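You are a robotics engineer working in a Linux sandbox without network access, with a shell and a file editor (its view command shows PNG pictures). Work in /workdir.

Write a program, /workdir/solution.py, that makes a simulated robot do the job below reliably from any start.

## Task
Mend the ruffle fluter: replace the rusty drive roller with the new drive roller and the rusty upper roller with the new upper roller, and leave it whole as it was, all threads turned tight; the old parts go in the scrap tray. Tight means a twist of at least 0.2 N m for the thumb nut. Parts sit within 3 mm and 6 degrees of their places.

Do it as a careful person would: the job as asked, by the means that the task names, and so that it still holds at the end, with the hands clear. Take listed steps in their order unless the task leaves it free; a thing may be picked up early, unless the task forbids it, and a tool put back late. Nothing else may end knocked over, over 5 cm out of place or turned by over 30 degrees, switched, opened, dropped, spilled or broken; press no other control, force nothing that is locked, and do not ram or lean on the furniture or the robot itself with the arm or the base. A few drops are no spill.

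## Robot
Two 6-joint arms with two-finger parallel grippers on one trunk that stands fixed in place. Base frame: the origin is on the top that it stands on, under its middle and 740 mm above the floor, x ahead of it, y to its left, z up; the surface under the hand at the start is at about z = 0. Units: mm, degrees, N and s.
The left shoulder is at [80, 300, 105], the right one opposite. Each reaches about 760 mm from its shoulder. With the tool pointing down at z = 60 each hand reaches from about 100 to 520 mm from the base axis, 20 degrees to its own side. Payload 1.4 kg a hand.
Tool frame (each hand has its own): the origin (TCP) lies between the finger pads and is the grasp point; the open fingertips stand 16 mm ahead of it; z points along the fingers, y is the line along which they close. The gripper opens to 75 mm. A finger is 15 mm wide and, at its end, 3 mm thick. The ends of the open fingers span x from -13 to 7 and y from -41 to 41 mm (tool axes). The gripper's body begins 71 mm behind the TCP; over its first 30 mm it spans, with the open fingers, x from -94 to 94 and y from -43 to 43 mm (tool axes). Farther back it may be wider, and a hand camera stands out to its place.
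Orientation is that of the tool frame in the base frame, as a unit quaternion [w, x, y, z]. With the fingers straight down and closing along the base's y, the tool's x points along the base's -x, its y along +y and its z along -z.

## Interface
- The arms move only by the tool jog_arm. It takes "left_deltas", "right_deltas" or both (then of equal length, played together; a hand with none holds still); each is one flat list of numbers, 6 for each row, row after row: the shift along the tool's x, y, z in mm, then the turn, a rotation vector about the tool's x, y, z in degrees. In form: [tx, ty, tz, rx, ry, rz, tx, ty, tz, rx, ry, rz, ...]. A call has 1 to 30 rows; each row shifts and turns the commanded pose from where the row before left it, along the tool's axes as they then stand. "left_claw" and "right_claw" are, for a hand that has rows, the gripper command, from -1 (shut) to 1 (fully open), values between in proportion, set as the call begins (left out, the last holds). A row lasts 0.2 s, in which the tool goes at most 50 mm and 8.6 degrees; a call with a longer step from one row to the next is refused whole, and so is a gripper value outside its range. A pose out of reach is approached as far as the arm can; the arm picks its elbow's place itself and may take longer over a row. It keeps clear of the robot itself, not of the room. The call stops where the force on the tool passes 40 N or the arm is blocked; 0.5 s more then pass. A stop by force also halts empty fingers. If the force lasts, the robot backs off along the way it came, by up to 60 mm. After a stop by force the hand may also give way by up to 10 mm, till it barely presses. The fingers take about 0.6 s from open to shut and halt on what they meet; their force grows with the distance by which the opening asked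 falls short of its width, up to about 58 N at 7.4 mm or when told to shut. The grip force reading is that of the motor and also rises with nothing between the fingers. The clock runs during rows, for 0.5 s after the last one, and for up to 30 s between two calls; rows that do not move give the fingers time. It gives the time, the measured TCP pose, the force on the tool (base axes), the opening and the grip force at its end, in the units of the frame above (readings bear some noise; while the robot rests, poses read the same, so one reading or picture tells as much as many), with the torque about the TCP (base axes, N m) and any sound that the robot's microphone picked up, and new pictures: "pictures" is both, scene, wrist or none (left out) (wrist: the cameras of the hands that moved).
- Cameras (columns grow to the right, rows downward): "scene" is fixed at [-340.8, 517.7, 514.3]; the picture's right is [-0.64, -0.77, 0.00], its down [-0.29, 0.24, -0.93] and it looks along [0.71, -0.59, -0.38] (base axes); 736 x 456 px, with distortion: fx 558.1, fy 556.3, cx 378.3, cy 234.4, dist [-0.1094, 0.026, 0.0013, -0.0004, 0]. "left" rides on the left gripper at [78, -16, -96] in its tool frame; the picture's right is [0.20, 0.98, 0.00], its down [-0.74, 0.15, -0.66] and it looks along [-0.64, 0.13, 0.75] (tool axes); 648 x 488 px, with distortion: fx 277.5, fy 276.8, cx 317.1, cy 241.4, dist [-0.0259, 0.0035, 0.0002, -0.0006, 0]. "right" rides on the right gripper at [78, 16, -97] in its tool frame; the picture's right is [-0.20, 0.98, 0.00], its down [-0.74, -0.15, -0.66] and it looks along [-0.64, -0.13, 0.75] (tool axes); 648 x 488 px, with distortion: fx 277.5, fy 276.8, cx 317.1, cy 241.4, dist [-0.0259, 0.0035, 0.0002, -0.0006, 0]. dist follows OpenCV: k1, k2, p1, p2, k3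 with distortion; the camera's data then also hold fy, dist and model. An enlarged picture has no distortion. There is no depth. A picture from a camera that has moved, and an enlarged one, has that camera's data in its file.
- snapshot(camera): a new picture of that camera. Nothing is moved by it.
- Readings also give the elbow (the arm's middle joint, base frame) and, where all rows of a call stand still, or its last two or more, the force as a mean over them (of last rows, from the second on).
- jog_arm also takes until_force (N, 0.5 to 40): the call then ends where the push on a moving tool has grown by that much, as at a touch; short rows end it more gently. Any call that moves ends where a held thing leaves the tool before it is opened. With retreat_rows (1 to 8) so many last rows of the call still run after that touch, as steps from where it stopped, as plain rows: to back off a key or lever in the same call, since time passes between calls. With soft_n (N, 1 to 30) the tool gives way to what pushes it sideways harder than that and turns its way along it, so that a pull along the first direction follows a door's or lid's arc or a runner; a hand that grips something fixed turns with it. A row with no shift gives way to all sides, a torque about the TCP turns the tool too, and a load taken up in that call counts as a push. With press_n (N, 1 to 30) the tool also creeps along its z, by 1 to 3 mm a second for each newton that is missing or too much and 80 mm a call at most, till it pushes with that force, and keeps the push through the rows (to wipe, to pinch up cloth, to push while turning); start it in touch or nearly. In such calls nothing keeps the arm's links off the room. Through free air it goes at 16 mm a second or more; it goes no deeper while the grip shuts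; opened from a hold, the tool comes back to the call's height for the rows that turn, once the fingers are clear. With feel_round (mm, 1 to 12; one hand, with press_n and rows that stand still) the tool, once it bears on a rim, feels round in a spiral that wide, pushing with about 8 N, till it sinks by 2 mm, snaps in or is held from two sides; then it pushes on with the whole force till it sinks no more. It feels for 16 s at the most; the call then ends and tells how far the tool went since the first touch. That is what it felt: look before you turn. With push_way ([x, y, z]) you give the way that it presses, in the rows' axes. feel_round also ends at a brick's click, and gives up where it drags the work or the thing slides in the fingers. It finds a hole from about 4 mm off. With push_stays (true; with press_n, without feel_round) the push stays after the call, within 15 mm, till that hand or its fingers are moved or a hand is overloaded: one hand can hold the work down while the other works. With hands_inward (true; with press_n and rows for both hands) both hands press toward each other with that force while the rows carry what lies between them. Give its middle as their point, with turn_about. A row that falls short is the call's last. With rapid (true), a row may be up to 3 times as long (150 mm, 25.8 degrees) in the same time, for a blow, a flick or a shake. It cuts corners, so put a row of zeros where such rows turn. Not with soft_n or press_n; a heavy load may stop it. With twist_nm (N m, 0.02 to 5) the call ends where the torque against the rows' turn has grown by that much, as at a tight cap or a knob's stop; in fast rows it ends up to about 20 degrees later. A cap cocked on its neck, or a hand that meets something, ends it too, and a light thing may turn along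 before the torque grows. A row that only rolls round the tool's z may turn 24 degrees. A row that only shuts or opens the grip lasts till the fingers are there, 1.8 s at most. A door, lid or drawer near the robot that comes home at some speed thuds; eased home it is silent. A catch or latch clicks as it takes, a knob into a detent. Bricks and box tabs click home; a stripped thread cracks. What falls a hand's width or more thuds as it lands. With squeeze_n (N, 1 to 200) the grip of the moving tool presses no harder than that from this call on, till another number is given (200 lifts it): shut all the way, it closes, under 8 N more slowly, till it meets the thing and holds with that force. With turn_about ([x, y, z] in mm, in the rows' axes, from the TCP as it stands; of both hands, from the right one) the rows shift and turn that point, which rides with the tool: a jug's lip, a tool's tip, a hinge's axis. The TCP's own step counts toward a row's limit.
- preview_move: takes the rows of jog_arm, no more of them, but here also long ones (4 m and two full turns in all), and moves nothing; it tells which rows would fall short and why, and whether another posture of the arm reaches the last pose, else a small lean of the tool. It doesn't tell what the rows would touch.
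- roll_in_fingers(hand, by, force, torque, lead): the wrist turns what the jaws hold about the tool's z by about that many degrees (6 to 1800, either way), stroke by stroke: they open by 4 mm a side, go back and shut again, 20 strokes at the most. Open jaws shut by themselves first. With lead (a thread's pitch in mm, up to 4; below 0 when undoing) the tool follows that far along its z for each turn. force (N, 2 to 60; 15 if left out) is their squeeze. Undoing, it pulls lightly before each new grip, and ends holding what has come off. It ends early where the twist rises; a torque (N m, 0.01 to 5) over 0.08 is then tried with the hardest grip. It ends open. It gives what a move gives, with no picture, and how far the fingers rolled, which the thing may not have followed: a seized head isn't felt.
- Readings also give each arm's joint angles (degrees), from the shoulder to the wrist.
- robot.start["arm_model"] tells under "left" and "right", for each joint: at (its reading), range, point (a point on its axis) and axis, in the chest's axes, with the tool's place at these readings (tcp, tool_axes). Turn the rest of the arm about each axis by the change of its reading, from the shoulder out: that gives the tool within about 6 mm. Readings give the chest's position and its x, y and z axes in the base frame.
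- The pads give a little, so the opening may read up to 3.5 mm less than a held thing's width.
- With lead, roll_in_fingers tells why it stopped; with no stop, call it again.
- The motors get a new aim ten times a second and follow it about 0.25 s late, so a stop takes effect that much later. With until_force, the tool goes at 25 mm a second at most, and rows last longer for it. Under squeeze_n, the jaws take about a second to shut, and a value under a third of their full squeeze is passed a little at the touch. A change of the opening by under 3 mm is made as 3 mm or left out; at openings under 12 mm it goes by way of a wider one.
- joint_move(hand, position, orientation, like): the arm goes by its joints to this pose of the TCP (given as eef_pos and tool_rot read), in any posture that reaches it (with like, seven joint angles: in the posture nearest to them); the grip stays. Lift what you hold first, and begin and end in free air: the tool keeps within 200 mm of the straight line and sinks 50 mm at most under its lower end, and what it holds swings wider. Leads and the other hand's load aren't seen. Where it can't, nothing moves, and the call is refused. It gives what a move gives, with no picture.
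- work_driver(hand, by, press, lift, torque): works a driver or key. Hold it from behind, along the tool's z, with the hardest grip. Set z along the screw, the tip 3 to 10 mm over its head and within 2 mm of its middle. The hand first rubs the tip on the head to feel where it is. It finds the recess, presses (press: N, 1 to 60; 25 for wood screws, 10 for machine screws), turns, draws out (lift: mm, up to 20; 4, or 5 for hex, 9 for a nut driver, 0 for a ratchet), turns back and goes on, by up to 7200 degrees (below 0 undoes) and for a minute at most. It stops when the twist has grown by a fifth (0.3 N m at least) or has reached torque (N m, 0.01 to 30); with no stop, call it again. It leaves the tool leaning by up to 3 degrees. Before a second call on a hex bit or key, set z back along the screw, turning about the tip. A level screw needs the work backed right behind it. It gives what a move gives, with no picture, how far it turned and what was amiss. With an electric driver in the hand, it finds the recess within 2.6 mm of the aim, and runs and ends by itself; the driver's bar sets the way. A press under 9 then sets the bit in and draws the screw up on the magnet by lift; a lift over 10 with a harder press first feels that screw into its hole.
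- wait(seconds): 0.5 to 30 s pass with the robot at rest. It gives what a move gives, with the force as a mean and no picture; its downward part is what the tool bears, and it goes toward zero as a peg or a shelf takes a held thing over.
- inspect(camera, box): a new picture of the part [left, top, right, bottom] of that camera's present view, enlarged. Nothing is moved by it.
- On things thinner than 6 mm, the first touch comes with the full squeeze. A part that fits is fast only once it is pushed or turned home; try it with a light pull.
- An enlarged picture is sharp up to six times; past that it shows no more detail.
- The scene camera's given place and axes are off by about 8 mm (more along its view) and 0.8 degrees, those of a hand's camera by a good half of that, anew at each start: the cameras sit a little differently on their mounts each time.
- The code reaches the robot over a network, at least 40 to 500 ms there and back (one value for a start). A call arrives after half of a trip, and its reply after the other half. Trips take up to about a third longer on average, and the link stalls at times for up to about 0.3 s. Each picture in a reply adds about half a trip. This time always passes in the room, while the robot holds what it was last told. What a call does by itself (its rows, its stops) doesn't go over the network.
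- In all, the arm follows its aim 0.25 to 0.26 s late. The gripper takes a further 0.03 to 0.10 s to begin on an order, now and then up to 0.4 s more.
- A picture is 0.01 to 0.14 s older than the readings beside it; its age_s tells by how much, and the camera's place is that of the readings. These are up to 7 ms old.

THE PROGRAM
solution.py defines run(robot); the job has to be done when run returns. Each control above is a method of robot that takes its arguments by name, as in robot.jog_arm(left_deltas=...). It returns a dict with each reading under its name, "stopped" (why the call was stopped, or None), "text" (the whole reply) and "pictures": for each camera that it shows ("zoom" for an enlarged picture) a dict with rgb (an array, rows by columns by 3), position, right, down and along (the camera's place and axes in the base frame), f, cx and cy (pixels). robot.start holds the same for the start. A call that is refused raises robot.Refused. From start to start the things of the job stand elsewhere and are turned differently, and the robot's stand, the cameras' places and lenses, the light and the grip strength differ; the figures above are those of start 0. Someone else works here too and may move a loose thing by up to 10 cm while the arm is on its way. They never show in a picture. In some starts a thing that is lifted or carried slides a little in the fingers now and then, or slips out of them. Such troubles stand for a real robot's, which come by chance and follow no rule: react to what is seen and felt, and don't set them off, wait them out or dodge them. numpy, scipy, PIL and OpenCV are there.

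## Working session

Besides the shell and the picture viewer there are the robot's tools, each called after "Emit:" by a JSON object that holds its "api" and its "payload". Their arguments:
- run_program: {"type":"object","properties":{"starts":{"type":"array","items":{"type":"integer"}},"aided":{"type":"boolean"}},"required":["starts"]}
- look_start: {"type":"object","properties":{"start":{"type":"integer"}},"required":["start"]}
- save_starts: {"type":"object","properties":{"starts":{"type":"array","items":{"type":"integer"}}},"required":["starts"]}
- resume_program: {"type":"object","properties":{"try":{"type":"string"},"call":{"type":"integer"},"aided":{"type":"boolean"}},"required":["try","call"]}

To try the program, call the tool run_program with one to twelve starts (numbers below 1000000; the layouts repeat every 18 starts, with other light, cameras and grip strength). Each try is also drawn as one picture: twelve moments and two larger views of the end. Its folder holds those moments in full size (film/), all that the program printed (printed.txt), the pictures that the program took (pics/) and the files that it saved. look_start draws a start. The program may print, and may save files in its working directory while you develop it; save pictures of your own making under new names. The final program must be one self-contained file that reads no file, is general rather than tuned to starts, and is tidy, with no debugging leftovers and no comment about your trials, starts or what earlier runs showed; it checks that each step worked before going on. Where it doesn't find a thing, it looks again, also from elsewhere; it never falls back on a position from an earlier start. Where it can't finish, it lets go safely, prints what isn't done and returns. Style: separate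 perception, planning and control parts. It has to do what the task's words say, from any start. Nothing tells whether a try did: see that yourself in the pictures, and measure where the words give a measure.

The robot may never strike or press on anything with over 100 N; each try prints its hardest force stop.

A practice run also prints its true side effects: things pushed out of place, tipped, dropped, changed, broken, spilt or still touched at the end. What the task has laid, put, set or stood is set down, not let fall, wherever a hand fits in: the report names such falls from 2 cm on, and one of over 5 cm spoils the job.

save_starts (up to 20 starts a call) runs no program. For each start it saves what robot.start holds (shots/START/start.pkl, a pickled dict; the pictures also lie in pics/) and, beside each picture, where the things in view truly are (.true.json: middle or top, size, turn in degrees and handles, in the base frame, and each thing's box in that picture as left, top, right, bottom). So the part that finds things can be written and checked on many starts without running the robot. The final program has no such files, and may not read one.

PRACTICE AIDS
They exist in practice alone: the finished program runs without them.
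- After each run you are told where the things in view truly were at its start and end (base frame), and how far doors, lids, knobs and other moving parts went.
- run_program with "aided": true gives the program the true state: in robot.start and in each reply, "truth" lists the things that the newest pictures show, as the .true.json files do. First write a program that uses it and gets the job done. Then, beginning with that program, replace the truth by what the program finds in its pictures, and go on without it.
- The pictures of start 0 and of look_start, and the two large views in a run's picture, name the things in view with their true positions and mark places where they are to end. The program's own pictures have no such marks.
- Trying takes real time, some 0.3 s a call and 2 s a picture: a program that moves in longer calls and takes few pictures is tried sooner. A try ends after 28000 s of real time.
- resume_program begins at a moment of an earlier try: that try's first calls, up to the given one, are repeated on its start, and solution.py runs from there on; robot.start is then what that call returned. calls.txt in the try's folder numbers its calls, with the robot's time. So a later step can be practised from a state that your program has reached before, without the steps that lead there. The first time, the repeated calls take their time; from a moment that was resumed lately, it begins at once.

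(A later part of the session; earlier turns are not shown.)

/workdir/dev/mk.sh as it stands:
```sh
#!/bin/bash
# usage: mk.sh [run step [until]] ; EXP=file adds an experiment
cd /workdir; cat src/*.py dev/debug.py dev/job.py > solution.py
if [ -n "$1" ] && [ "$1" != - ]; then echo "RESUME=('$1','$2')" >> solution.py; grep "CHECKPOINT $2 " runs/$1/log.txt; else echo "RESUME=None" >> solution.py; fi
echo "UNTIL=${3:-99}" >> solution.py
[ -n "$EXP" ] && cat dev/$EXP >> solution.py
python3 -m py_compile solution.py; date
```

```bash
cd /workdir && cat src/d_scene.py src/e_kin.py
```

```text
# ================================================================ perception: the things of the job

HALF_TURN = flat(0, 0, 0, 180)


class Thing:
    """Something on the bench and where it is believed to be (None: not seen yet)."""
    material, top, least_area = "black", 0, 0

    def __init__(self, name, solids, home=None):
        self.name, self.solids, self.home = name, solids, home
        self.holder, self.grip, self._pose = None, None, home
        corners = np.vstack([apply(solid.pose, box_corners(-solid.half, solid.half)) for solid in solids])
        self.low, self.high = corners.min(0), corners.max(0)

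    @property
    def pose(self):
        return self.holder.tool @ self.grip if self.holder else self._pose

    def put(self, where):
        self.holder, self.grip, self._pose = None, None, where

    def corners(self, margin=0):
        return apply(self.pose, box_corners(self.low - margin, self.high + margin))

    def twins(self, where):
        """The poses that look the same."""
        return [where, where @ HALF_TURN]

    def misfit(self, goal):
        """How far it is from a pose: mm and degrees."""
        offset = min((inverse(twin) @ self.pose for twin in self.twins(goal)), key=angle_of)
        return np.linalg.norm(offset[:3, 3]), angle_of(offset)

    def guesses(self, patch):
        """Poses in which it may rest, given a patch of its colour."""
        return [flat(patch.x, patch.y, 0, patch.yaw)]


class Tray(Thing):
    material, top, least_area = "blue", 20, 12000

    def __init__(self):
        super().__init__("scrap tray", tray_shape())

    def guesses(self, patch):
        return [flat(patch.x, patch.y, 0, patch.yaw + yaw) for yaw in (0, 90)]


class Cradle(Thing):
    material, top, least_area = "wood", 12, 6000

    def __init__(self):
        super().__init__("cradle", cradle_shape())

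    def guesses(self, patch):
        return [flat(patch.x, patch.y, 0, patch.yaw + yaw) for yaw in (0, 90)]


class Yoke(Thing):
    material, top, least_area = "red", 15, 1200
    width, entry = 16, STUD_TOP - POST_TOP

    def __init__(self):
        super().__init__("yoke", yoke_shape(), flat(0, 0, POST_TOP))

    def grasps(self):
        """Tool poses that take it, in its own frame."""
        return [hand_down((0, 0, 18.5), 90, lean) @ pose((0, 0, -6)) for lean in (5, 10, 15, 20, 25)]


class Nut(Thing):
    material, top, least_area = "brass", 25, 200
    width, entry = 25.5, STUD_TOP - PLATE_TOP

    def __init__(self, side):
        super().__init__(side + " thumb nut", nut_shape(), flat(*STUDS[side], PLATE_TOP))

    def twins(self, where):
        return [where @ flat(0, 0, 0, yaw) for yaw in range(0, 360, 15)]

    def misfit(self, goal):
        return np.linalg.norm(self.pose[:3, 3] - goal[:3, 3]), angle_between(self.pose[:3, 2], goal[:3, 2])

    def grasps(self):
        return [hand_down((0, 0, 29), 0, lean) @ pose((-0.5, 0, -10)) for lean in (3, 6, 9, 12, 15, 20)]


class Roller(Thing):
    top, least_area = 22, 1200
    width = 28

    def __init__(self, rusty, drive):
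        self.material, self.drive = "rust" if rusty else "steel", drive
        knob = ("rusty knob" if rusty else "black") if drive else None
        name = ("rusty " if rusty else "new ") + ("drive roller" if drive else "upper roller")
        super().__init__(name, roller_shape(self.material, knob, None if rusty else "wood"),
                         flat(0, 0, 52 if drive else 80))
        self.entry = POST_TOP + self.width / 2 - self.home[2, 3]
        if not rusty:
            self.put(None)

    def twins(self, where):
        return [where] if self.drive else [where, where @ HALF_TURN]

    def misfit(self, goal):
        tilt = min(angle_between(self.pose[:3, 1], twin[:3, 1]) for twin in self.twins(goal))
        return np.linalg.norm(self.pose[:3, 3] - goal[:3, 3]), tilt

    def lying(self, place):
        """Its pose when it lies on the level surface at that place: the knob props one end up."""
        return place @ (pose((0, 0, 17.5), turn((-3.4, 0, 0))) if self.drive else pose((0, 0, 14)))

    def guesses(self, patch):
        return [self.lying(flat(patch.x, patch.y, 0, patch.yaw + yaw)) for yaw in (0, 180)[:1 + self.drive]]

    def grasps(self):
        return [hand_down((0, 0, 0), yaw, lean) @ pose((0, 0, -6)) for lean in (10, 14, 18, 22) for yaw in (90, -90)]


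class Scene:
    def __init__(self):
        self.frame = Thing("frame", frame_shape(), np.eye(4))
        self.tray, self.cradle, self.yoke = Tray(), Cradle(), Yoke()
        self.nuts = [Nut(side) for side in STUDS]
        self.rusty_drive, self.rusty_upper = Roller(True, True), Roller(True, False)
        self.new_drive, self.new_upper = Roller(False, True), Roller(False, False)
        self.things = [self.frame, self.tray, self.cradle, self.yoke, *self.nuts,
                       self.rusty_drive, self.rusty_upper, self.new_drive, self.new_upper]

    def seen(self):
        return [thing for thing in self.things if thing.pose is not None]

    def fluter(self):
        """The frame and the parts that sit in it."""
        return [thing for thing in self.seen() if thing.home is not None and not thing.holder
                and np.less(thing.misfit(thing.home), (8, 5)).all()]

    def solids(self, things):
        return [solid for thing in things for solid in placed(thing.solids, thing.pose)]

    def solids_besides(self, things):
        return self.solids([thing for thing in self.seen() if thing not in things])


def looseness(where, shift, yaw, rise=0.3, tilt=0.2):
    """Covariance, in the frame of a bench pose, of a thing that can slide and turn on its support."""
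    lever = adjoint(pose(rotation=where[:3, :3].T))
    return lever @ spread(shift, shift, rise, tilt, tilt, yaw) @ lever.T

# ================================================================ planning: the arms' kinematics

JOINTS = [0, 1, 3, 4, 5, 6]


def reading_pose(reply, hand):
    w, x, y, z = reply[hand + "_tool_rot"]
    return pose(reply[hand + "_eef_pos"], Rotation.from_quat([x, y, z, w]).as_matrix())


class Chain:
    """An arm as its readings describe it, in the robot's base frame."""

    def __init__(self, start, hand):
        model, chest = start["arm_model"][hand], np.array(start["chest position"])
        self.rest = np.array(model["at"])[JOINTS]
        self.low, self.high = np.array(model["range"])[JOINTS].T
        self.points = np.array(model["point"])[JOINTS] + chest
        self.axes = unit(np.array(model["axis"])[JOINTS])
        self.tool = pose(model["tcp"] + chest, Rotation.from_matrix(np.array(model["tool_axes"]).T).as_matrix())

    def forward(self, angles):
        """The tool's pose, and its twist (in its own axes) for a degree of each joint."""
        link, twists = np.eye(4), []
        for point, axis, angle in zip(self.points, self.axes, angles - self.rest):
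            twists.append(adjoint(link @ pose(point)) @ np.r_[0, 0, 0, axis])
            link = link @ pose(point) @ pose(rotation=turn(axis * angle)) @ pose(-point)
        tool = link @ self.tool
        return tool, adjoint(inverse(tool)) @ np.array(twists).T

    def solve(self, target, angles):
        """The joint angles for a tool pose, starting from the given ones; limits are not applied."""
        for _ in range(40):
            tool, jacobian = self.forward(angles)
            step = np.linalg.lstsq(jacobian, twist_of(inverse(tool) @ target), rcond=None)[0]
            angles = angles + step / max(1, np.abs(step).max() / 20)
            if np.abs(step).max() < 0.003:
                break
        return (angles + 180) % 360 - 180

    def margin(self, angles):
        return min((angles - self.low).min(), (self.high - angles).min())


class Belief:
    """Where a tool truly is on the bench, given its readings: a Kalman filter fed by pictures.

    The state holds an offset and a play for each joint, a shift of the arm's foot with its turn about z,
    and a shift of the tool.
    """

    def __init__(self, chain, bench):
        self.chain, self.base = chain, inverse(bench)
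        self.state = np.zeros(19)
        self.covariance = spread(*[1.8] * 6, *[0.15] * 6, 20, 20, 8, 5, 2, 2, 2)
        self.slack = np.zeros(6)

    def _parts(self, state):
        offsets = state[:6] + state[6:12] * self.slack
        return flat(*state[12:16]) @ self.base, offsets, pose(state[16:])

    @property
    def robot_frame(self):
        return self._parts(self.state)[0]

    def tool(self, angles, state=None):
        foot, offsets, tip = self._parts(self.state if state is None else state)
        return foot @ self.chain.forward(angles + offsets)[0] @ tip

    def angles(self, target, near):
        foot, offsets, tip = self._parts(self.state)
        return self.chain.solve(inverse(foot) @ target @ inverse(tip), near + offsets) - offsets

    def sensitivity(self, angles):
        back = inverse(self.tool(angles))
        return np.array([twist_of(back @ self.tool(angles, self.state + 0.01 * step)) / 0.01
                         for step in np.eye(len(self.state))]).T

    def moved(self, change):
        self.slack = np.clip(self.slack + change / 0.3, -1, 1)
        travel = np.abs(change)
        self.loosen(np.sqrt(0.07 ** 2 * np.minimum(travel, 1) + 0.025 ** 2 * travel))

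    def loosen(self, degrees):
        self.covariance[:6, :6] += spread(*degrees * np.ones(6))

    def learn(self, lever, expected, innovation, remaining):
        """Takes in a fit that moved a pose by innovation and cut its covariance from expected to remaining."""
        gain = self.covariance @ lever.T @ np.linalg.inv(expected)
        self.state = self.state + gain @ innovation
        self.covariance = self.covariance - gain @ (expected - remaining) @ gain.T
```

```bash
cd /workdir && cat src/f_plan.py src/g_arm.py
```

```text
# ================================================================ planning: grips, strokes and free places

Plan = namedtuple("Plan", "arm grasp goal")
MAST_RADIUS, ARM_FOOT_RADIUS = 60, 70


def handiest(arm, poses, grasp, lift):
    """Of poses of a thing, the one where the arm holds it with the least turned wrist; None if out of reach."""
    def wrist_turn(where):
        tool = where @ grasp
        return abs((yaw_of(tool) - arm.bearing(tool[:3, 3]) + 180) % 360 - 180)

    for where in sorted(poses, key=wrist_turn)[:3]:
        if arm.reaches(where @ grasp) and arm.reaches(raised(where, lift) @ grasp):
            return where
    return None


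def nearest_first(arms, *places):
    return sorted(arms, key=lambda arm: max(np.linalg.norm(place[:2, 3] - arm.foot[:2]) for place in places))


def plan_transfer(arms, thing, goal):
    """Which arm takes a thing to a goal, and how: the nearer arm and the least lean come first."""
    def lift(where):
        return thing.entry + 6 if np.linalg.norm(where[:3, 3] - thing.home[:3, 3]) < 10 else 15

    for arm in nearest_first(arms, thing.pose, goal):
        for grasp in thing.grasps():
            start, end = (handiest(arm, thing.twins(where), grasp, lift(where)) for where in (thing.pose, goal))
            if start is not None and end is not None:
                return Plan(arm, inverse(thing.pose) @ start @ grasp, end @ inverse(start) @ thing.pose)
    raise Trouble(f"no hand can take the {thing.name} where it has to go")


def turned_about(axis, tool, degrees, rise=0.0):
    """A tool pose turned about the upright line through a point."""
    return flat(axis[0], axis[1], rise, degrees) @ flat(-axis[0], -axis[1]) @ tool


def stroke_limits(arm, axis, tool):
    """How far, clockwise and anticlockwise, the tool can swing about a stud."""
    limits = []
    for way in (-1, 1):
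        degrees = 30
        while degrees < 90 and arm.reaches(turned_about(axis, tool, way * (degrees + 10))):
            degrees += 10
        limits.append(way * degrees)
    return limits


def lookout(arm, point, aside=0.0, height=190):
    """A tool pose from which the camera has a bench point in the part of its view that the fingers leave free."""
    yaw = arm.bearing(point) + aside
    tool = arm.leaned(hand_down((point[0], point[1], height), yaw, 8))
    for _ in range(2):
        camera = tool @ inverse(arm.mount)
        ray = tool[:3, :3] @ turn((0, -19, 0))[:, 2]
        target = camera[:3, 3] + ray * (point[2] - camera[2, 3]) / ray[2]
        tool = arm.leaned(hand_down(tool[:3, 3] + (point - target) * (1, 1, 0), yaw, 8))
    return tool


def clearance(points, scene, arms, ignored):
    """The least gap, seen from above, between each point and the things or the robot."""
    robot = arms[0].belief.robot_frame
    gaps = [np.linalg.norm(points - robot[:2, 3], axis=1) - MAST_RADIUS]
    gaps += [np.linalg.norm(points - arm.foot[:2], axis=1) - ARM_FOOT_RADIUS for arm in arms]
    for thing in scene.seen():
        if thing is not ignored:
            outline_ = cv2.convexHull(thing.corners()[:, :2].astype(np.float32))
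            gaps.append([-cv2.pointPolygonTest(outline_, (float(x), float(y)), True) for x, y in points])
    return np.min(gaps, axis=0)


def parking_place(thing, scene, arms):
    """A free place on the robot's side of the fluter, level with the thing's place in it."""
    wish = np.array([-120, 1.8 * thing.home[1, 3]])
    rim = np.array([(x, y) for x in (thing.low[0], thing.high[0]) for y in np.linspace(thing.low[1], thing.high[1], 5)])
    places = wish + [(x, y) for x in range(-70, 41, 10) for y in range(-100, 101, 10)]
    gaps = clearance((places[:, None] + rim).reshape(-1, 2), scene, arms, thing).reshape(len(places), -1).min(1)
    return flat(*places[np.argmax(np.minimum(gaps, 35) - 0.2 * np.linalg.norm(places - wish, axis=1))])


def tray_place(roller, tray):
    """The rollers lie side by side in the tray, slanted so that the wrist has turn to spare."""
    along = tray.pose @ (HALF_TURN if abs(yaw_of(tray.pose)) > 90 else np.eye(4))
    return roller.lying(along @ flat(0, 0, 4, -15) @ (flat(-32, 10) if roller.drive else flat(32, 0)))


# ================================================================ control: one arm and its camera

class Trouble(Exception):
    """A step did not work."""


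FRICTION_LAG = np.array([0.33, 0.66, 0.48, 0.58, 0.42, 0.44])
FULL_OPENING = 75.0
CRUISE_HEIGHT = 180


def rows_between(start, end, rapid):
    """The fewest rows for jog_arm that lead from one pose to another."""
    twist = twist_of(inverse(start) @ end)
    count = int(max(np.linalg.norm(twist[:3]) / 49, np.linalg.norm(twist[3:]) / (25 if rapid else 8.5))) + 1
    poses = [from_twist(twist * step / count) for step in range(count + 1)]
    return [twist_of(inverse(a) @ b) for a, b in zip(poses, poses[1:])]


def line_between(start, end, stride):
    twist = twist_of(inverse(start) @ end)
    count = int(max(np.linalg.norm(twist[:3]) / stride, np.linalg.norm(twist[3:]) / 6)) + 1
    return [start @ from_twist(twist * step / count) for step in range(1, count + 1)]


class Arm:
    def __init__(self, robot, hand):
        self.robot, self.hand = robot, hand
        self.side = 1 if hand == "left" else -1
        self.chain = Chain(robot.start, hand)
        self.belief = Belief(self.chain, np.eye(4))
        self.angles = self.chain.rest.copy()
        self.note(robot.start)
        self.command = self.angles.copy()
        self.given_mount = inverse(camera_pose(robot.start["pictures"][hand])) @ reading_pose(robot.start, hand)
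        self.mount = self.given_mount

    # ---- readings

    def note(self, reply):
        self.opening = reply[self.hand + "_opening"]
        self.torque = np.array(reply[self.hand + "_ft_torque"])
        self._read(reading_pose(reply, self.hand))
        return reply

    def _read(self, tool):
        angles = self.chain.solve(tool, self.angles)
        self.belief.moved(angles - self.angles)
        self.angles = angles

    @property
    def tool(self):
        return self.belief.tool(self.angles)

    @property
    def camera(self):
        return self.tool @ inverse(self.mount)

    # ---- reach

    @property
    def foot(self):
        return apply(self.belief.robot_frame, self.chain.points[0])

    def bearing(self, point):
        """The azimuth of a point as seen from the arm's foot."""
        return np.degrees(np.arctan2(point[1] - self.foot[1], point[0] - self.foot[0]))

    def angles_for(self, target):
        return self.belief.angles(target, self.chain.rest)

    def reaches(self, target, margin=2.5):
        angles = self.angles_for(target)
        miss = np.abs(twist_of(inverse(self.belief.tool(angles)) @ target)).max()
        return self.chain.margin(angles) >= margin and miss < 0.1

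    def leaned(self, target):
        """The target, leaning outward no more than the wrist needs to reach it."""
        bearing = np.radians(self.bearing(target[:3, 3]))
        for lean in range(0, 60, 2):
            rotation = turn(lean * np.array([np.sin(bearing), -np.cos(bearing), 0]))
            candidate = pose(target[:3, 3], rotation @ target[:3, :3])
            if self.reaches(candidate, 1.5):
                return candidate
        raise Trouble("a place is out of reach")

    # ---- pictures

    def look(self, points=None):
        """A picture from the wrist, enlarged to the given bench points where there are any."""
        if points is None:
            picture = self.robot.snapshot(camera=self.hand)["pictures"][self.hand]
        else:
            picture = self.robot.inspect(camera=self.hand, box=self._box_round(points))["pictures"]["zoom"]
        self._read(camera_pose(picture) @ self.given_mount)
        view = View(picture)
        view.hide_gripper(self.mount, self.opening)
        return view

    def _box_round(self, points):
        wide = View(self.robot.start["pictures"][self.hand])
        pixels = np.clip(wide.project(apply(inverse(self.camera), points)), 0, wide.size)
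        size = wide.size * np.clip((np.ptp(pixels, axis=0) / wide.size).max() * 1.1, 1 / 6, 1)
        corner = np.clip((pixels.min(0) + pixels.max(0) - size) / 2, 0, wide.size - size)
        return [int(value) for value in (*corner, *(corner + size))]

    def calibrate(self):
        """Finds how the camera sits on its mount from the outline of the fingers."""
        tips = [on_finger(FINGER_OUTLINE, side, self.opening + 30) for side in (-1, 1)]
        view = self.look(apply(self.tool, np.vstack(tips + [[(20, 0, 30)]])))
        view.free[:] = 1
        lever = adjoint(inverse(self.given_mount))
        found = match(view, lambda tool: finger_edges(view, tool, self.opening), self.given_mount,
                      lever @ spread(3.5, 3.5, 5, 0.3, 0.3, 0.3) @ lever.T)
        if found.score > 0.7:
            self.mount = found.pose
        return found.score > 0.7

    def _lever(self, where):
        return -adjoint(inverse(where) @ self.tool) @ self.belief.sensitivity(self.angles)

    def fit(self, view, solids, where, looseness, others):
        """Fits solids near a bench pose, allowing for their looseness and for the doubt about the arm."""
        lever, to_camera = self._lever(where), inverse(self.camera)
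        expected = lever @ self.belief.covariance @ lever.T + looseness
        found = match(view, edges_of(view, solids, placed(others, to_camera)), to_camera @ where, expected)
        return Sighting(found, where, lever, expected)

    def accept(self, sighting):
        """Corrects the belief by a fit, and returns the bench pose of what was fitted."""
        innovation = twist_of(inverse(sighting.where) @ self.camera @ sighting.match.pose)
        self.belief.learn(sighting.lever, sighting.expected, innovation, sighting.match.covariance)
        return self.camera @ sighting.match.pose

    # ---- motion

    def jog(self, rows, **options):
        options[self.hand + "_deltas"] = [float(value) for row in rows for value in row]
        return self.note(self.robot.jog_arm(**options))

    def follow(self, path, **options):
        """Commands the joints through a path. Returns why it was stopped, if it was."""
        path = [np.clip(angles, self.chain.low + 0.6, self.chain.high - 0.6) for angles in path]
        tools = [self.chain.forward(angles)[0] for angles in [self.command, *path]]
        rows = [row for a, b in zip(tools, tools[1:]) for row in rows_between(a, b, options.get("rapid"))]
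        for first in range(0, len(rows), 30):
            stopped = self.jog(rows[first:first + 30], **options)["stopped"]
            if stopped:
                self.command = self.angles.copy()
                return stopped
        self.command = path[-1]
        return None

    def _drag(self, path, touching=False, **options):
        """Takes the joints through a path, with the command running ahead of them by their friction.

        In free air, whatever else then lies between command and joints is put down to load or drift.
        """
        commands, lead = [], self.command - self.angles
        for before, after in zip([self.angles, *path], path):
            lead = np.clip(lead + 3 * (after - before), -FRICTION_LAG, FRICTION_LAG)
            commands.append(after + lead)
        stopped = self.follow(commands, **options)
        if not touching and not stopped:
            self.command = self.angles + lead + np.clip(0.6 * (self.command - self.angles - lead), -0.3, 0.3)
        return stopped

    def _joint_path(self, poses, start):
        path = [start]
        for target in poses:
            path.append(self.belief.angles(target, path[-1]))
        return path[1:]

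    def sweep(self, poses, **options):
        """Takes the tool through bench poses, one for each row."""
        return self._drag(self._joint_path(poses, self.angles), **options)

    def move(self, target, stride=12.0, **options):
        """Takes the tool along a line to a bench pose, so many mm in a row."""
        return self.sweep(line_between(self.tool, target, stride), **options)

    def travel(self, target):
        """Takes the tool to a bench pose: up, across above everything on the bench, and down."""
        here = self.tool
        shift = twist_of(inverse(here) @ target)
        if np.linalg.norm(target[:2, 3] - here[:2, 3]) < 15 and np.linalg.norm(shift[3:]) < 20:
            return self.move(target, 20)
        up, over = (self.leaned(raised(end, max(0, CRUISE_HEIGHT - end[2, 3]))) for end in (here, target))
        path = self._joint_path(line_between(here, up, 25), self.angles)
        change = self.angles_for(over) - path[-1]
        count = int(np.abs(change / (4, 5, 6, 7, 7, 7.5)).max()) + 1
        path += [path[-1] + change * step / count for step in range(1, count + 1)]
        return self._drag(path + self._joint_path(line_between(over, target, 22), path[-1]))

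    def nudge(self, motion):
        """Moves the command by a small motion in the bench frame, whatever holds the tool back."""
        return self.follow([self.belief.angles(motion @ self.belief.tool(self.command), self.command)])

    def relax(self):
        """Stops pressing on whatever the tool touches."""
        return self.follow([self.angles])

    def settle(self, target, within, tries=4):
        """Works the tool through the joints' friction onto a target in free air."""
        for _ in range(tries):
            shift = (target[:3, 3] - self.tool[:3, 3]) * (1, 1, 0.5)
            if max(np.linalg.norm(shift), angle_of(inverse(self.tool) @ target) / 0.8) < within:
                return
            change = self.angles_for(target) - self.angles
            if np.abs(change).max() > 1.2:
                self.move(target)
            else:
                self.follow([self.command + 0.9 * change])
                self.command = self.angles + np.clip(self.command - self.angles, -1.8 * FRICTION_LAG, 1.8 * FRICTION_LAG)

    def grip(self, opening):
        claw = float(np.clip(2 * opening / FULL_OPENING - 1, -1, 1))
        self.jog([np.zeros(6)], **{self.hand + "_claw": claw})
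```

```bash
cd /workdir && cat src/h_job.py src/z_run.py
```

```text
# ================================================================ control: the job

PITCH = 1.0
GOOD_FIT = 0.55
ATTEMPTS = 5
TIGHT_READING = 0.5


class Job:
    def __init__(self, robot):
        self.arms = [Arm(robot, "left"), Arm(robot, "right")]
        self.scene = Scene()
        self.busy = None

    def steps(self):
        scene = self.scene
        return [("find the fluter, the tray and the new rollers", self.survey),
                *[(f"take off the {part.name}", partial(self.take_off, part)) for part in (*scene.nuts, scene.yoke)],
                *[(f"scrap the {part.name}", partial(self.scrap, part))
                  for part in (scene.rusty_upper, scene.rusty_drive)],
                *[(f"fit the {part.name}", partial(self.fit, part))
                  for part in (scene.new_drive, scene.new_upper, scene.yoke, *scene.nuts)],
                ("move the hands clear", partial(self.use, None))]

    # ---- sharing the bench

    def withdraw(self, arm):
        arm.travel(arm.leaned(arm.belief.robot_frame @ hand_down((270, 400 * arm.side, CRUISE_HEIGHT))))

    def use(self, arm):
        """One arm works at a time; the other waits at its side."""
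        if self.busy not in (None, arm):
            self.withdraw(self.busy)
        self.busy = arm

    # ---- looking

    def anchor(self, arm, view=None):
        """Corrects the arm's belief by the sight of the bolted-down fluter."""
        parts = self.scene.fluter()
        sighting = arm.fit(view or arm.look(), self.scene.solids(parts), np.eye(4), spread(*[0.05] * 6),
                           self.scene.solids_besides(parts))
        if sighting.match.score < GOOD_FIT:
            return False
        arm.accept(sighting)
        return True

    def spot(self, arm, thing, shift=3.0, yaw=2.0, rise=0.3, tilt=0.2, view=None):
        """Looks at a thing where it is believed to rest. Tells whether it is there."""
        sighting = arm.fit(view or arm.look(thing.corners(4 + shift)), thing.solids, thing.pose,
                           looseness(thing.pose, shift, yaw, rise, tilt), self.scene.solids_besides([thing]))
        if sighting.match.score < GOOD_FIT:
            return False
        thing.put(arm.accept(sighting))
        return True

    def gauge(self, arm, thing, view=None):
        """Measures how a held thing lies between the fingers."""
        view = view or arm.look(thing.corners(5))
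        lever = adjoint(inverse(thing.grip) @ pose((0, 0, 8)))
        others = placed(self.scene.solids_besides([thing]), inverse(arm.camera))
        found = match(view, edges_of(view, thing.solids, others), arm.mount @ thing.grip,
                      lever @ spread(2.5, 0.6, 2.5, 0.6, 3, 0.6) @ lever.T)
        if found.score >= GOOD_FIT:
            thing.grip = inverse(arm.mount) @ found.pose
        return found.score >= GOOD_FIT

    def sight(self, arm, thing):
        """Tries the patches of its colour in the present view for a thing."""
        view, others = arm.look(), self.scene.solids_besides([thing])
        size = np.linalg.norm(thing.high - thing.low)
        sightings = [arm.fit(view, thing.solids, guess, looseness(guess, 0.05 * size + 3, 5), others)
                     for patch in patches(view, arm.camera, thing.material, thing.top, thing.least_area)[:3]
                     for guess in thing.guesses(patch)]
        best = max(sightings, key=lambda sighting: sighting.match.score, default=None)
        if best is None or best.match.score < 0.65:
            return False
        thing.put(arm.accept(best))
        return True

    def search(self, thing, near):
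        """Looks for a thing from one place after another, round a bench point."""
        for offset, aside in [((0, 0), 0), ((-70, 0), 30), ((70, 0), -30), ((0, 110), 0), ((0, -110), 0)]:
            point = np.array([near[0] + offset[0], near[1] + offset[1], 20])
            arm = nearest_first(self.arms, pose(point))[0]
            self.use(arm)
            arm.travel(lookout(arm, point, aside))
            if self.sight(arm, thing):
                return arm
        raise Trouble(f"the {thing.name} is not to be seen")

    def find_fluter(self, arm):
        """Ties an arm's belief to the bench."""
        for x, y, toward in ((290, 20, -45), (250, 100, -20), (250, -60, -70), (330, 60, -70)):
            arm.belief = Belief(arm.chain, np.eye(4))
            arm.travel(arm.leaned(hand_down((x, y * arm.side, 200), 0, 15, toward * arm.side)))
            view = arm.look()
            for patch in patches(view, arm.camera, "red", POST_TOP + 16, 800)[:3]:
                arm.belief = Belief(arm.chain, flat(patch.x, patch.y, 0, patch.yaw))
                if self.anchor(arm, view):
                    return
        arm.belief = Belief(arm.chain, np.eye(4))
        raise Trouble("the fluter is not to be seen")

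    def find_new_rollers(self, near):
        scene = self.scene
        arm = self.search(scene.cradle, near)
        view, rollers = arm.look(scene.cradle.corners(10)), (scene.new_drive, scene.new_upper)
        sightings = []
        for cradle in scene.cradle.twins(scene.cradle.pose):
            for twin in (np.eye(4), HALF_TURN):
                places = [cradle @ flat(x, 0, 35) @ twin for x in (-40, 40)]
                solids = [solid for roller, place in zip(rollers, places) for solid in placed(roller.solids, place)]
                sighting = arm.fit(view, solids, np.eye(4), spread(*[0.05] * 6), scene.solids([scene.cradle]))
                sightings.append((sighting.match.score, places))
        for roller, place in zip(rollers, max(sightings, key=lambda pair: pair[0])[1]):
            roller.put(place)

    def survey(self):
        for arm in self.arms:
            if not arm.calibrate():
                self.withdraw(arm)
                arm.calibrate()
            self.withdraw(arm)
        for arm in self.arms:
            self.use(arm)
            self.find_fluter(arm)
            for yaw in (-10, -80):
                arm.travel(arm.leaned(hand_down((0, 30 * arm.side, 185), yaw * arm.side)))
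                self.anchor(arm)
            if arm.side > 0:
                self.find_new_rollers((0, 280))
        self.search(self.scene.tray, (0, -280))

    # ---- handling

    def check_held(self, arm, thing):
        if abs(arm.opening - thing.width) > 4:
            thing.put(thing.pose)
            raise Trouble(f"the {thing.name} is not in the hand")

    def close_on(self, arm, thing):
        arm.grip(0)
        thing.holder, thing.grip = arm, inverse(arm.tool) @ thing.pose
        self.check_held(arm, thing)

    def reach_for(self, thing, goal):
        """Brings the open fingers round a thing. Returns the plan for taking it to the goal."""
        plan = plan_transfer(self.arms, thing, goal)
        arm, mounted = plan.arm, thing in self.scene.fluter()
        self.use(arm)
        arm.grip(thing.width + 20)
        for height in (max(45, 25 + thing.entry * mounted), 0):
            target = raised(thing.pose @ plan.grasp, height)
            arm.travel(arm.leaned(target)) if height else arm.move(target)
            if mounted:
                self.anchor(arm)
            if not self.spot(arm, thing, *((0.7, 0.3) if mounted else (5, 3) if height else (2, 1))):
                raise Trouble(f"the {thing.name} is not where it was")
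        arm.settle(thing.pose @ plan.grasp, 1.5)
        return plan

    def lift(self, arm, thing, height):
        arm.move(raised(arm.tool, height), 8)
        self.check_held(arm, thing)

    def carry(self, arm, thing, where):
        arm.travel(where @ inverse(thing.grip))
        self.check_held(arm, thing)

    def let_go(self, arm, thing, height=45):
        arm.relax()
        thing.put(thing.pose)
        arm.grip(thing.width + 18)
        arm.move(arm.leaned(raised(arm.tool, height)), 15)

    def set_down(self, arm, thing, goal):
        """Lowers a held thing till its support stops it, and lets go."""
        self.carry(arm, thing, raised(goal, 18))
        self.gauge(arm, thing)
        for depth in (7, 13, 19):
            arm.move(raised(goal, -depth) @ inverse(thing.grip), 5, touching=True)
            if thing.pose[2, 3] > goal[2, 3] - depth + 4:
                break
        self.check_held(arm, thing)
        self.let_go(arm, thing)
        thing.put(goal)
        if not self.spot(arm, thing, 5, 3):
            raise Trouble(f"the {thing.name} is not where it was set down")

    def seat(self, arm, thing, goal, tolerance):
        """Brings a held part over its place in the fluter and eases it in."""
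        above = raised(goal, thing.entry + 5 - (goal[2, 3] - thing.home[2, 3]))
        self.carry(arm, thing, raised(above, 8))
        for _ in range(ATTEMPTS):
            self.anchor(arm)
            self.gauge(arm, thing)
            arm.move(above @ inverse(thing.grip))
            arm.settle(above @ inverse(thing.grip), 0.8)
            for radius in (0, 2.0, 3.5):
                top = thing.pose[2, 3] - goal[2, 3]
                if radius:
                    angles = np.linspace(0, 3 * np.pi, 13)
                    path = [flat(radius * np.cos(a), radius * np.sin(a), top - 7) @ goal for a in angles]
                    arm.sweep([where @ inverse(thing.grip) for where in path], touching=True)
                    top = thing.pose[2, 3] - goal[2, 3]
                while top > tolerance:
                    depth = max(top - 11, -5)
                    arm.move(raised(goal, depth) @ inverse(thing.grip), 3.5, touching=True)
                    top, before = thing.pose[2, 3] - goal[2, 3], top
                    if top > before - 2 or top > depth + 6:
                        break
                self.check_held(arm, thing)
                if top <= tolerance:
                    return
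            arm.move(raised(above, 3) @ inverse(thing.grip), 8)
        raise Trouble(f"the {thing.name} does not go into its place")

    # ---- thumb nuts

    def swing(self, arm, nut, tool, start, end, rise, **options):
        """Swings the tool about the nut's stud from one angle to another."""
        count = int(abs(end - start) / 15) + 1
        poses = [turned_about(nut.home[:2, 3], tool, angle, rise) for angle in np.linspace(start, end, count + 1)[1:]]
        return arm.sweep(poses, rapid=True, **options)

    def regrip(self, arm, nut, tool, start, end, look):
        """Lets go of a nut on its stud and swings back for another stroke; tool is the grasp at its seat."""
        arm.grip(nut.width + 19)
        self.swing(arm, nut, tool, start, end, nut.pose[2, 3] - PLATE_TOP)
        if look:
            self.anchor(arm)
            if not self.spot(arm, nut, 0.2, 0.1, 1.0):
                raise Trouble(f"the {nut.name} is not on its stud")
        arm.settle(turned_about(nut.home[:2, 3], tool, end, nut.pose[2, 3] - PLATE_TOP), 3, 2)
        arm.grip(0)
        if abs(arm.opening - nut.width) > 3:
            raise Trouble(f"the fingers missed the {nut.name}")

    def unscrew(self, arm, nut, grasp):
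        """Turns a nut till a light pull lifts it off its thread. Ends holding it."""
        tool = pose(nut.home[:3, 3], nut.pose[:3, :3]) @ grasp
        low, high = stroke_limits(arm, nut.home[:2, 3], tool)
        arm.grip(0)
        start = 0
        for stroke in range(40):
            height, before = nut.pose[2, 3] - PLATE_TOP, arm.tool[2, 3]
            self.swing(arm, nut, tool, start, high, height + 5, touching=True)
            if arm.tool[2, 3] - before > 2.5:
                arm.nudge(pose((0, 0, 8)))
                if arm.tool[2, 3] - before > 7.5:
                    nut.holder, nut.grip = arm, inverse(grasp)
                    return self.check_held(arm, nut)
                arm.nudge(pose((0, 0, -12)))
            nut.put(raised(nut.pose, PITCH * (high - start) / 360))
            start = low
            self.regrip(arm, nut, tool, high, low, stroke % 4 == 0)
        raise Trouble(f"the {nut.name} does not come off")

    def tighten(self, arm, nut):
        """Turns a gripped nut on by small steps. Tells whether the twist shows that it is tight."""
        for _ in range(14):
            arm.nudge(turned_about(nut.home[:2, 3], np.eye(4), -1.5))
            if arm.torque[2] >= TIGHT_READING:
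                return True
        return False

    def screw_down(self, arm, nut):
        """Runs a held nut, which rests on the start of its thread, down and tightens it."""
        tool = nut.home @ flat(0, 0, 0, yaw_of(nut.pose)) @ inverse(nut.grip)
        nut.put(nut.home @ flat(0, 0, 6, yaw_of(nut.pose)))
        low, high = stroke_limits(arm, nut.home[:2, 3], tool)
        start = 0
        for stroke in range(40):
            height = nut.pose[2, 3] - PLATE_TOP
            stopped = self.swing(arm, nut, tool, start, low, height - 4, touching=True, twist_nm=0.25)
            if stopped and self.tighten(arm, nut):
                nut.put(nut.home)
                return self.let_go(arm, nut)
            end = (yaw_of(arm.tool) - yaw_of(tool) + 180) % 360 - 180
            nut.put(raised(nut.pose, -min(height, PITCH * (start - end) / 360)))
            start = high
            self.regrip(arm, nut, tool, end, high, stroke % 4 == 0)
        raise Trouble(f"the {nut.name} does not get tight")

    # ---- steps

    def take_out(self, thing, goal):
        plan = self.reach_for(thing, goal)
        if isinstance(thing, Nut):
            self.unscrew(plan.arm, thing, plan.grasp)
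        else:
            self.close_on(plan.arm, thing)
        self.lift(plan.arm, thing, thing.home[2, 3] + thing.entry + 8 - thing.pose[2, 3])
        self.set_down(plan.arm, thing, plan.goal)

    def take_off(self, part):
        self.take_out(part, parking_place(part, self.scene, self.arms))

    def scrap(self, roller):
        self.take_out(roller, tray_place(roller, self.scene.tray))

    def fit(self, part):
        plan = self.reach_for(part, part.home)
        arm = plan.arm
        self.close_on(arm, part)
        self.lift(arm, part, 20)
        self.gauge(arm, part)
        if isinstance(part, Nut):
            self.seat(arm, part, raised(plan.goal, 6), 2.5)
            self.screw_down(arm, part)
        else:
            self.seat(arm, part, plan.goal, 2.0)
            self.let_go(arm, part, 25 + part.entry)
            part.put(plan.goal)
        self.anchor(arm)
        if not self.spot(arm, part, 1, 0.5, 1.0, 0.7) or np.greater(part.misfit(part.home), (2.5, 2.5)).any():
            raise Trouble(f"the {part.name} does not sit in its place")


def run(robot):
    job = Job(robot)
    steps = job.steps()
    for index, (_, step) in enumerate(steps):
        try:
            step()
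        except (Trouble, robot.Refused) as trouble:
            print(f"Stopped: {trouble}. Not done: " + "; ".join(name for name, _ in steps[index:]) + ".")
            return
    print("The fluter is mended and the rusty rollers are in the scrap tray.")
```

```bash
cd /workdir && dev/mk.sh && ls runs | tail -5 && df -h . | tail -1
```

```text
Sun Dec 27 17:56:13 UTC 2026
013_start6
014_start16
014_start4
015_start0
015_start6
/dev/vda        252G  1.9G   80G   3% /
```

View /workdir/start0/pics/000_scene.png

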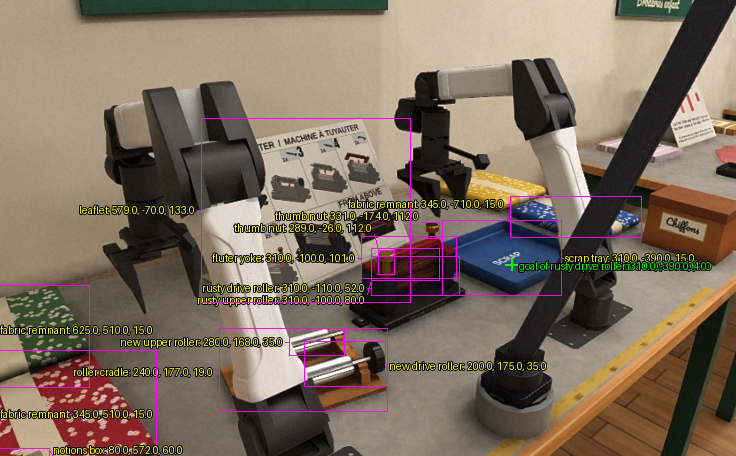

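Emit:
{"api": "run_program", "payload": {"starts": [6,0], "aided": true}}

```text
start 6: the program ran to its end; ended at 213 s after 99 calls; force stops 0; side effects: none; picture: runs/016_start6/film.png
truly, at the start (base frame, mm): new drive roller middle [290.0, 249.0, 35.0], turned -167.0 degrees; new upper roller middle [366.0, 277.0, 35.0], turned -167.0 degrees; fluter yoke middle [310.0, 0.0, 101.0], turned -90.0 degrees; thumb nut middle [289.0, 74.0, 112.0], turned -90.0 degrees; thumb nut middle [331.0, -74.0, 112.0], turned -90.0 degrees; rusty drive roller middle [310.0, -10.0, 52.0], turned 179.0 degrees; rusty upper roller middle [310.0, 0.0, 80.0], turned -177.0 degrees; scrap tray top [310.0, -290.0, 4.0], turned -90.0 degrees; roller cradle middle [326.0, 268.0, 19.0], turned -77.0 degrees; scrap tray middle [310.0, -290.0, 15.0], turned -90.0 degrees; leaflet middle [559.0, 47.0, 133.0], turned -95.0 degrees; fabric remnant middle [345.0, 610.0, 15.0], turned -88.0 degrees; fabric remnant middle [345.0, -610.0, 15.0], turned -93.0 degrees; fabric remnant middle [625.0, 610.0, 15.0], turned -91.0 degrees; fabric remnant middle [625.0, -610.0, 15.0], turned -87.0 degrees
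truly, at the end (base frame, mm): new drive roller middle [290.0, 251.0, 35.0], turned -167.0 degrees; new upper roller middle [366.0, 277.0, 35.0], turned -167.0 degrees; fluter yoke middle [310.0, 0.0, 101.0], turned -90.0 degrees; thumb nut middle [371.0, 138.0, 11.0], turned 103.0 degrees; thumb nut middle [331.0, -74.0, 112.0], turned -90.0 degrees; rusty drive roller middle [310.0, -10.0, 52.0], turned 179.0 degrees; rusty upper roller middle [310.0, 0.0, 80.0], turned -177.0 degrees; scrap tray top [310.0, -290.0, 4.0], turned -90.0 degrees; scrap tray middle [310.0, -290.0, 15.0], turned -90.0 degrees; roller cradle middle [327.0, 268.0, 19.0], turned -77.0 degrees; leaflet middle [559.0, 47.0, 133.0], turned -95.0 degrees; fabric remnant middle [345.0, -610.0, 15.0], turned -93.0 degrees; notions box middle [80.0, -672.0, 60.0], turned -180.0 degrees; fabric remnant middle [625.0, -610.0, 15.0], turned -87.0 degrees
Stopped: the left thumb nut is not on its stud. Not done: take off the left thumb nut; take off the right thumb nut; take off the yoke; scrap the rusty upper roller; scrap the rusty drive roller; fit the new drive roller; fit the new upper roller; fit the yoke; fit the left thumb nut; fit the right thumb nut; move the hands clear.

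start 0: the program ran to its end; ended at 265 s after 129 calls; force stops 0; side effects: none; picture: runs/016_start0/film.png
truly, at the start (base frame, mm): new drive roller middle [200.0, 175.0, 35.0], turned 168.0 degrees; new upper roller middle [280.0, 168.0, 35.0], turned 168.0 degrees; fluter yoke middle [310.0, -100.0, 101.0], turned -90.0 degrees; thumb nut middle [289.0, -26.0, 112.0], turned -90.0 degrees; thumb nut middle [331.0, -174.0, 112.0], turned -90.0 degrees; rusty drive roller middle [310.0, -110.0, 52.0], turned 179.0 degrees; rusty upper roller middle [310.0, -100.0, 80.0], turned -177.0 degrees; scrap tray top [310.0, -390.0, 4.0], turned -90.0 degrees; scrap tray middle [310.0, -390.0, 15.0], turned -90.0 degrees; roller cradle middle [240.0, 177.0, 19.0], turned -102.0 degrees; fabric remnant middle [345.0, 510.0, 15.0], turned -88.0 degrees; leaflet middle [579.0, -70.0, 133.0], turned -83.0 degrees; fabric remnant middle [625.0, 510.0, 15.0], turned -91.0 degrees; notions box middle [80.0, 572.0, 60.0], turned 0.0 degrees; fabric remnant middle [345.0, -710.0, 15.0], turned -93.0 degrees
truly, at the end (base frame, mm): new drive roller middle [200.0, 175.0, 35.0], turned 168.0 degrees; new upper roller middle [280.0, 168.0, 35.0], turned 168.0 degrees; fluter yoke middle [310.0, -100.0, 101.0], turned -90.0 degrees; thumb nut middle [289.0, -26.0, 118.0], turned 177.0 degrees; thumb nut middle [331.0, -174.0, 112.0], turned -90.0 degrees; rusty drive roller middle [310.0, -110.0, 52.0], turned 179.0 degrees; rusty upper roller middle [310.0, -100.0, 80.0], turned -177.0 degrees; scrap tray top [310.0, -390.0, 4.0], turned -90.0 degrees; fabric remnant middle [345.0, 510.0, 15.0], turned -88.0 degrees; roller cradle middle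 [240.0, 177.0, 19.0], turned -102.0 degrees; leaflet middle [579.0, -70.0, 133.0], turned -83.0 degrees; notions box middle [80.0, 572.0, 60.0], turned 0.0 degrees; scrap tray middle [310.0, -390.0, 15.0], turned -90.0 degrees; fabric remnant middle [625.0, 510.0, 15.0], turned -91.0 degrees
Stopped: the left thumb nut is not in the hand. Not done: take off the left thumb nut; take off the right thumb nut; take off the yoke; scrap the rusty upper roller; scrap the rusty drive roller; fit the new drive roller; fit the new upper roller; fit the yoke; fit the left thumb nut; fit the right thumb nut; move the hands clear.
```

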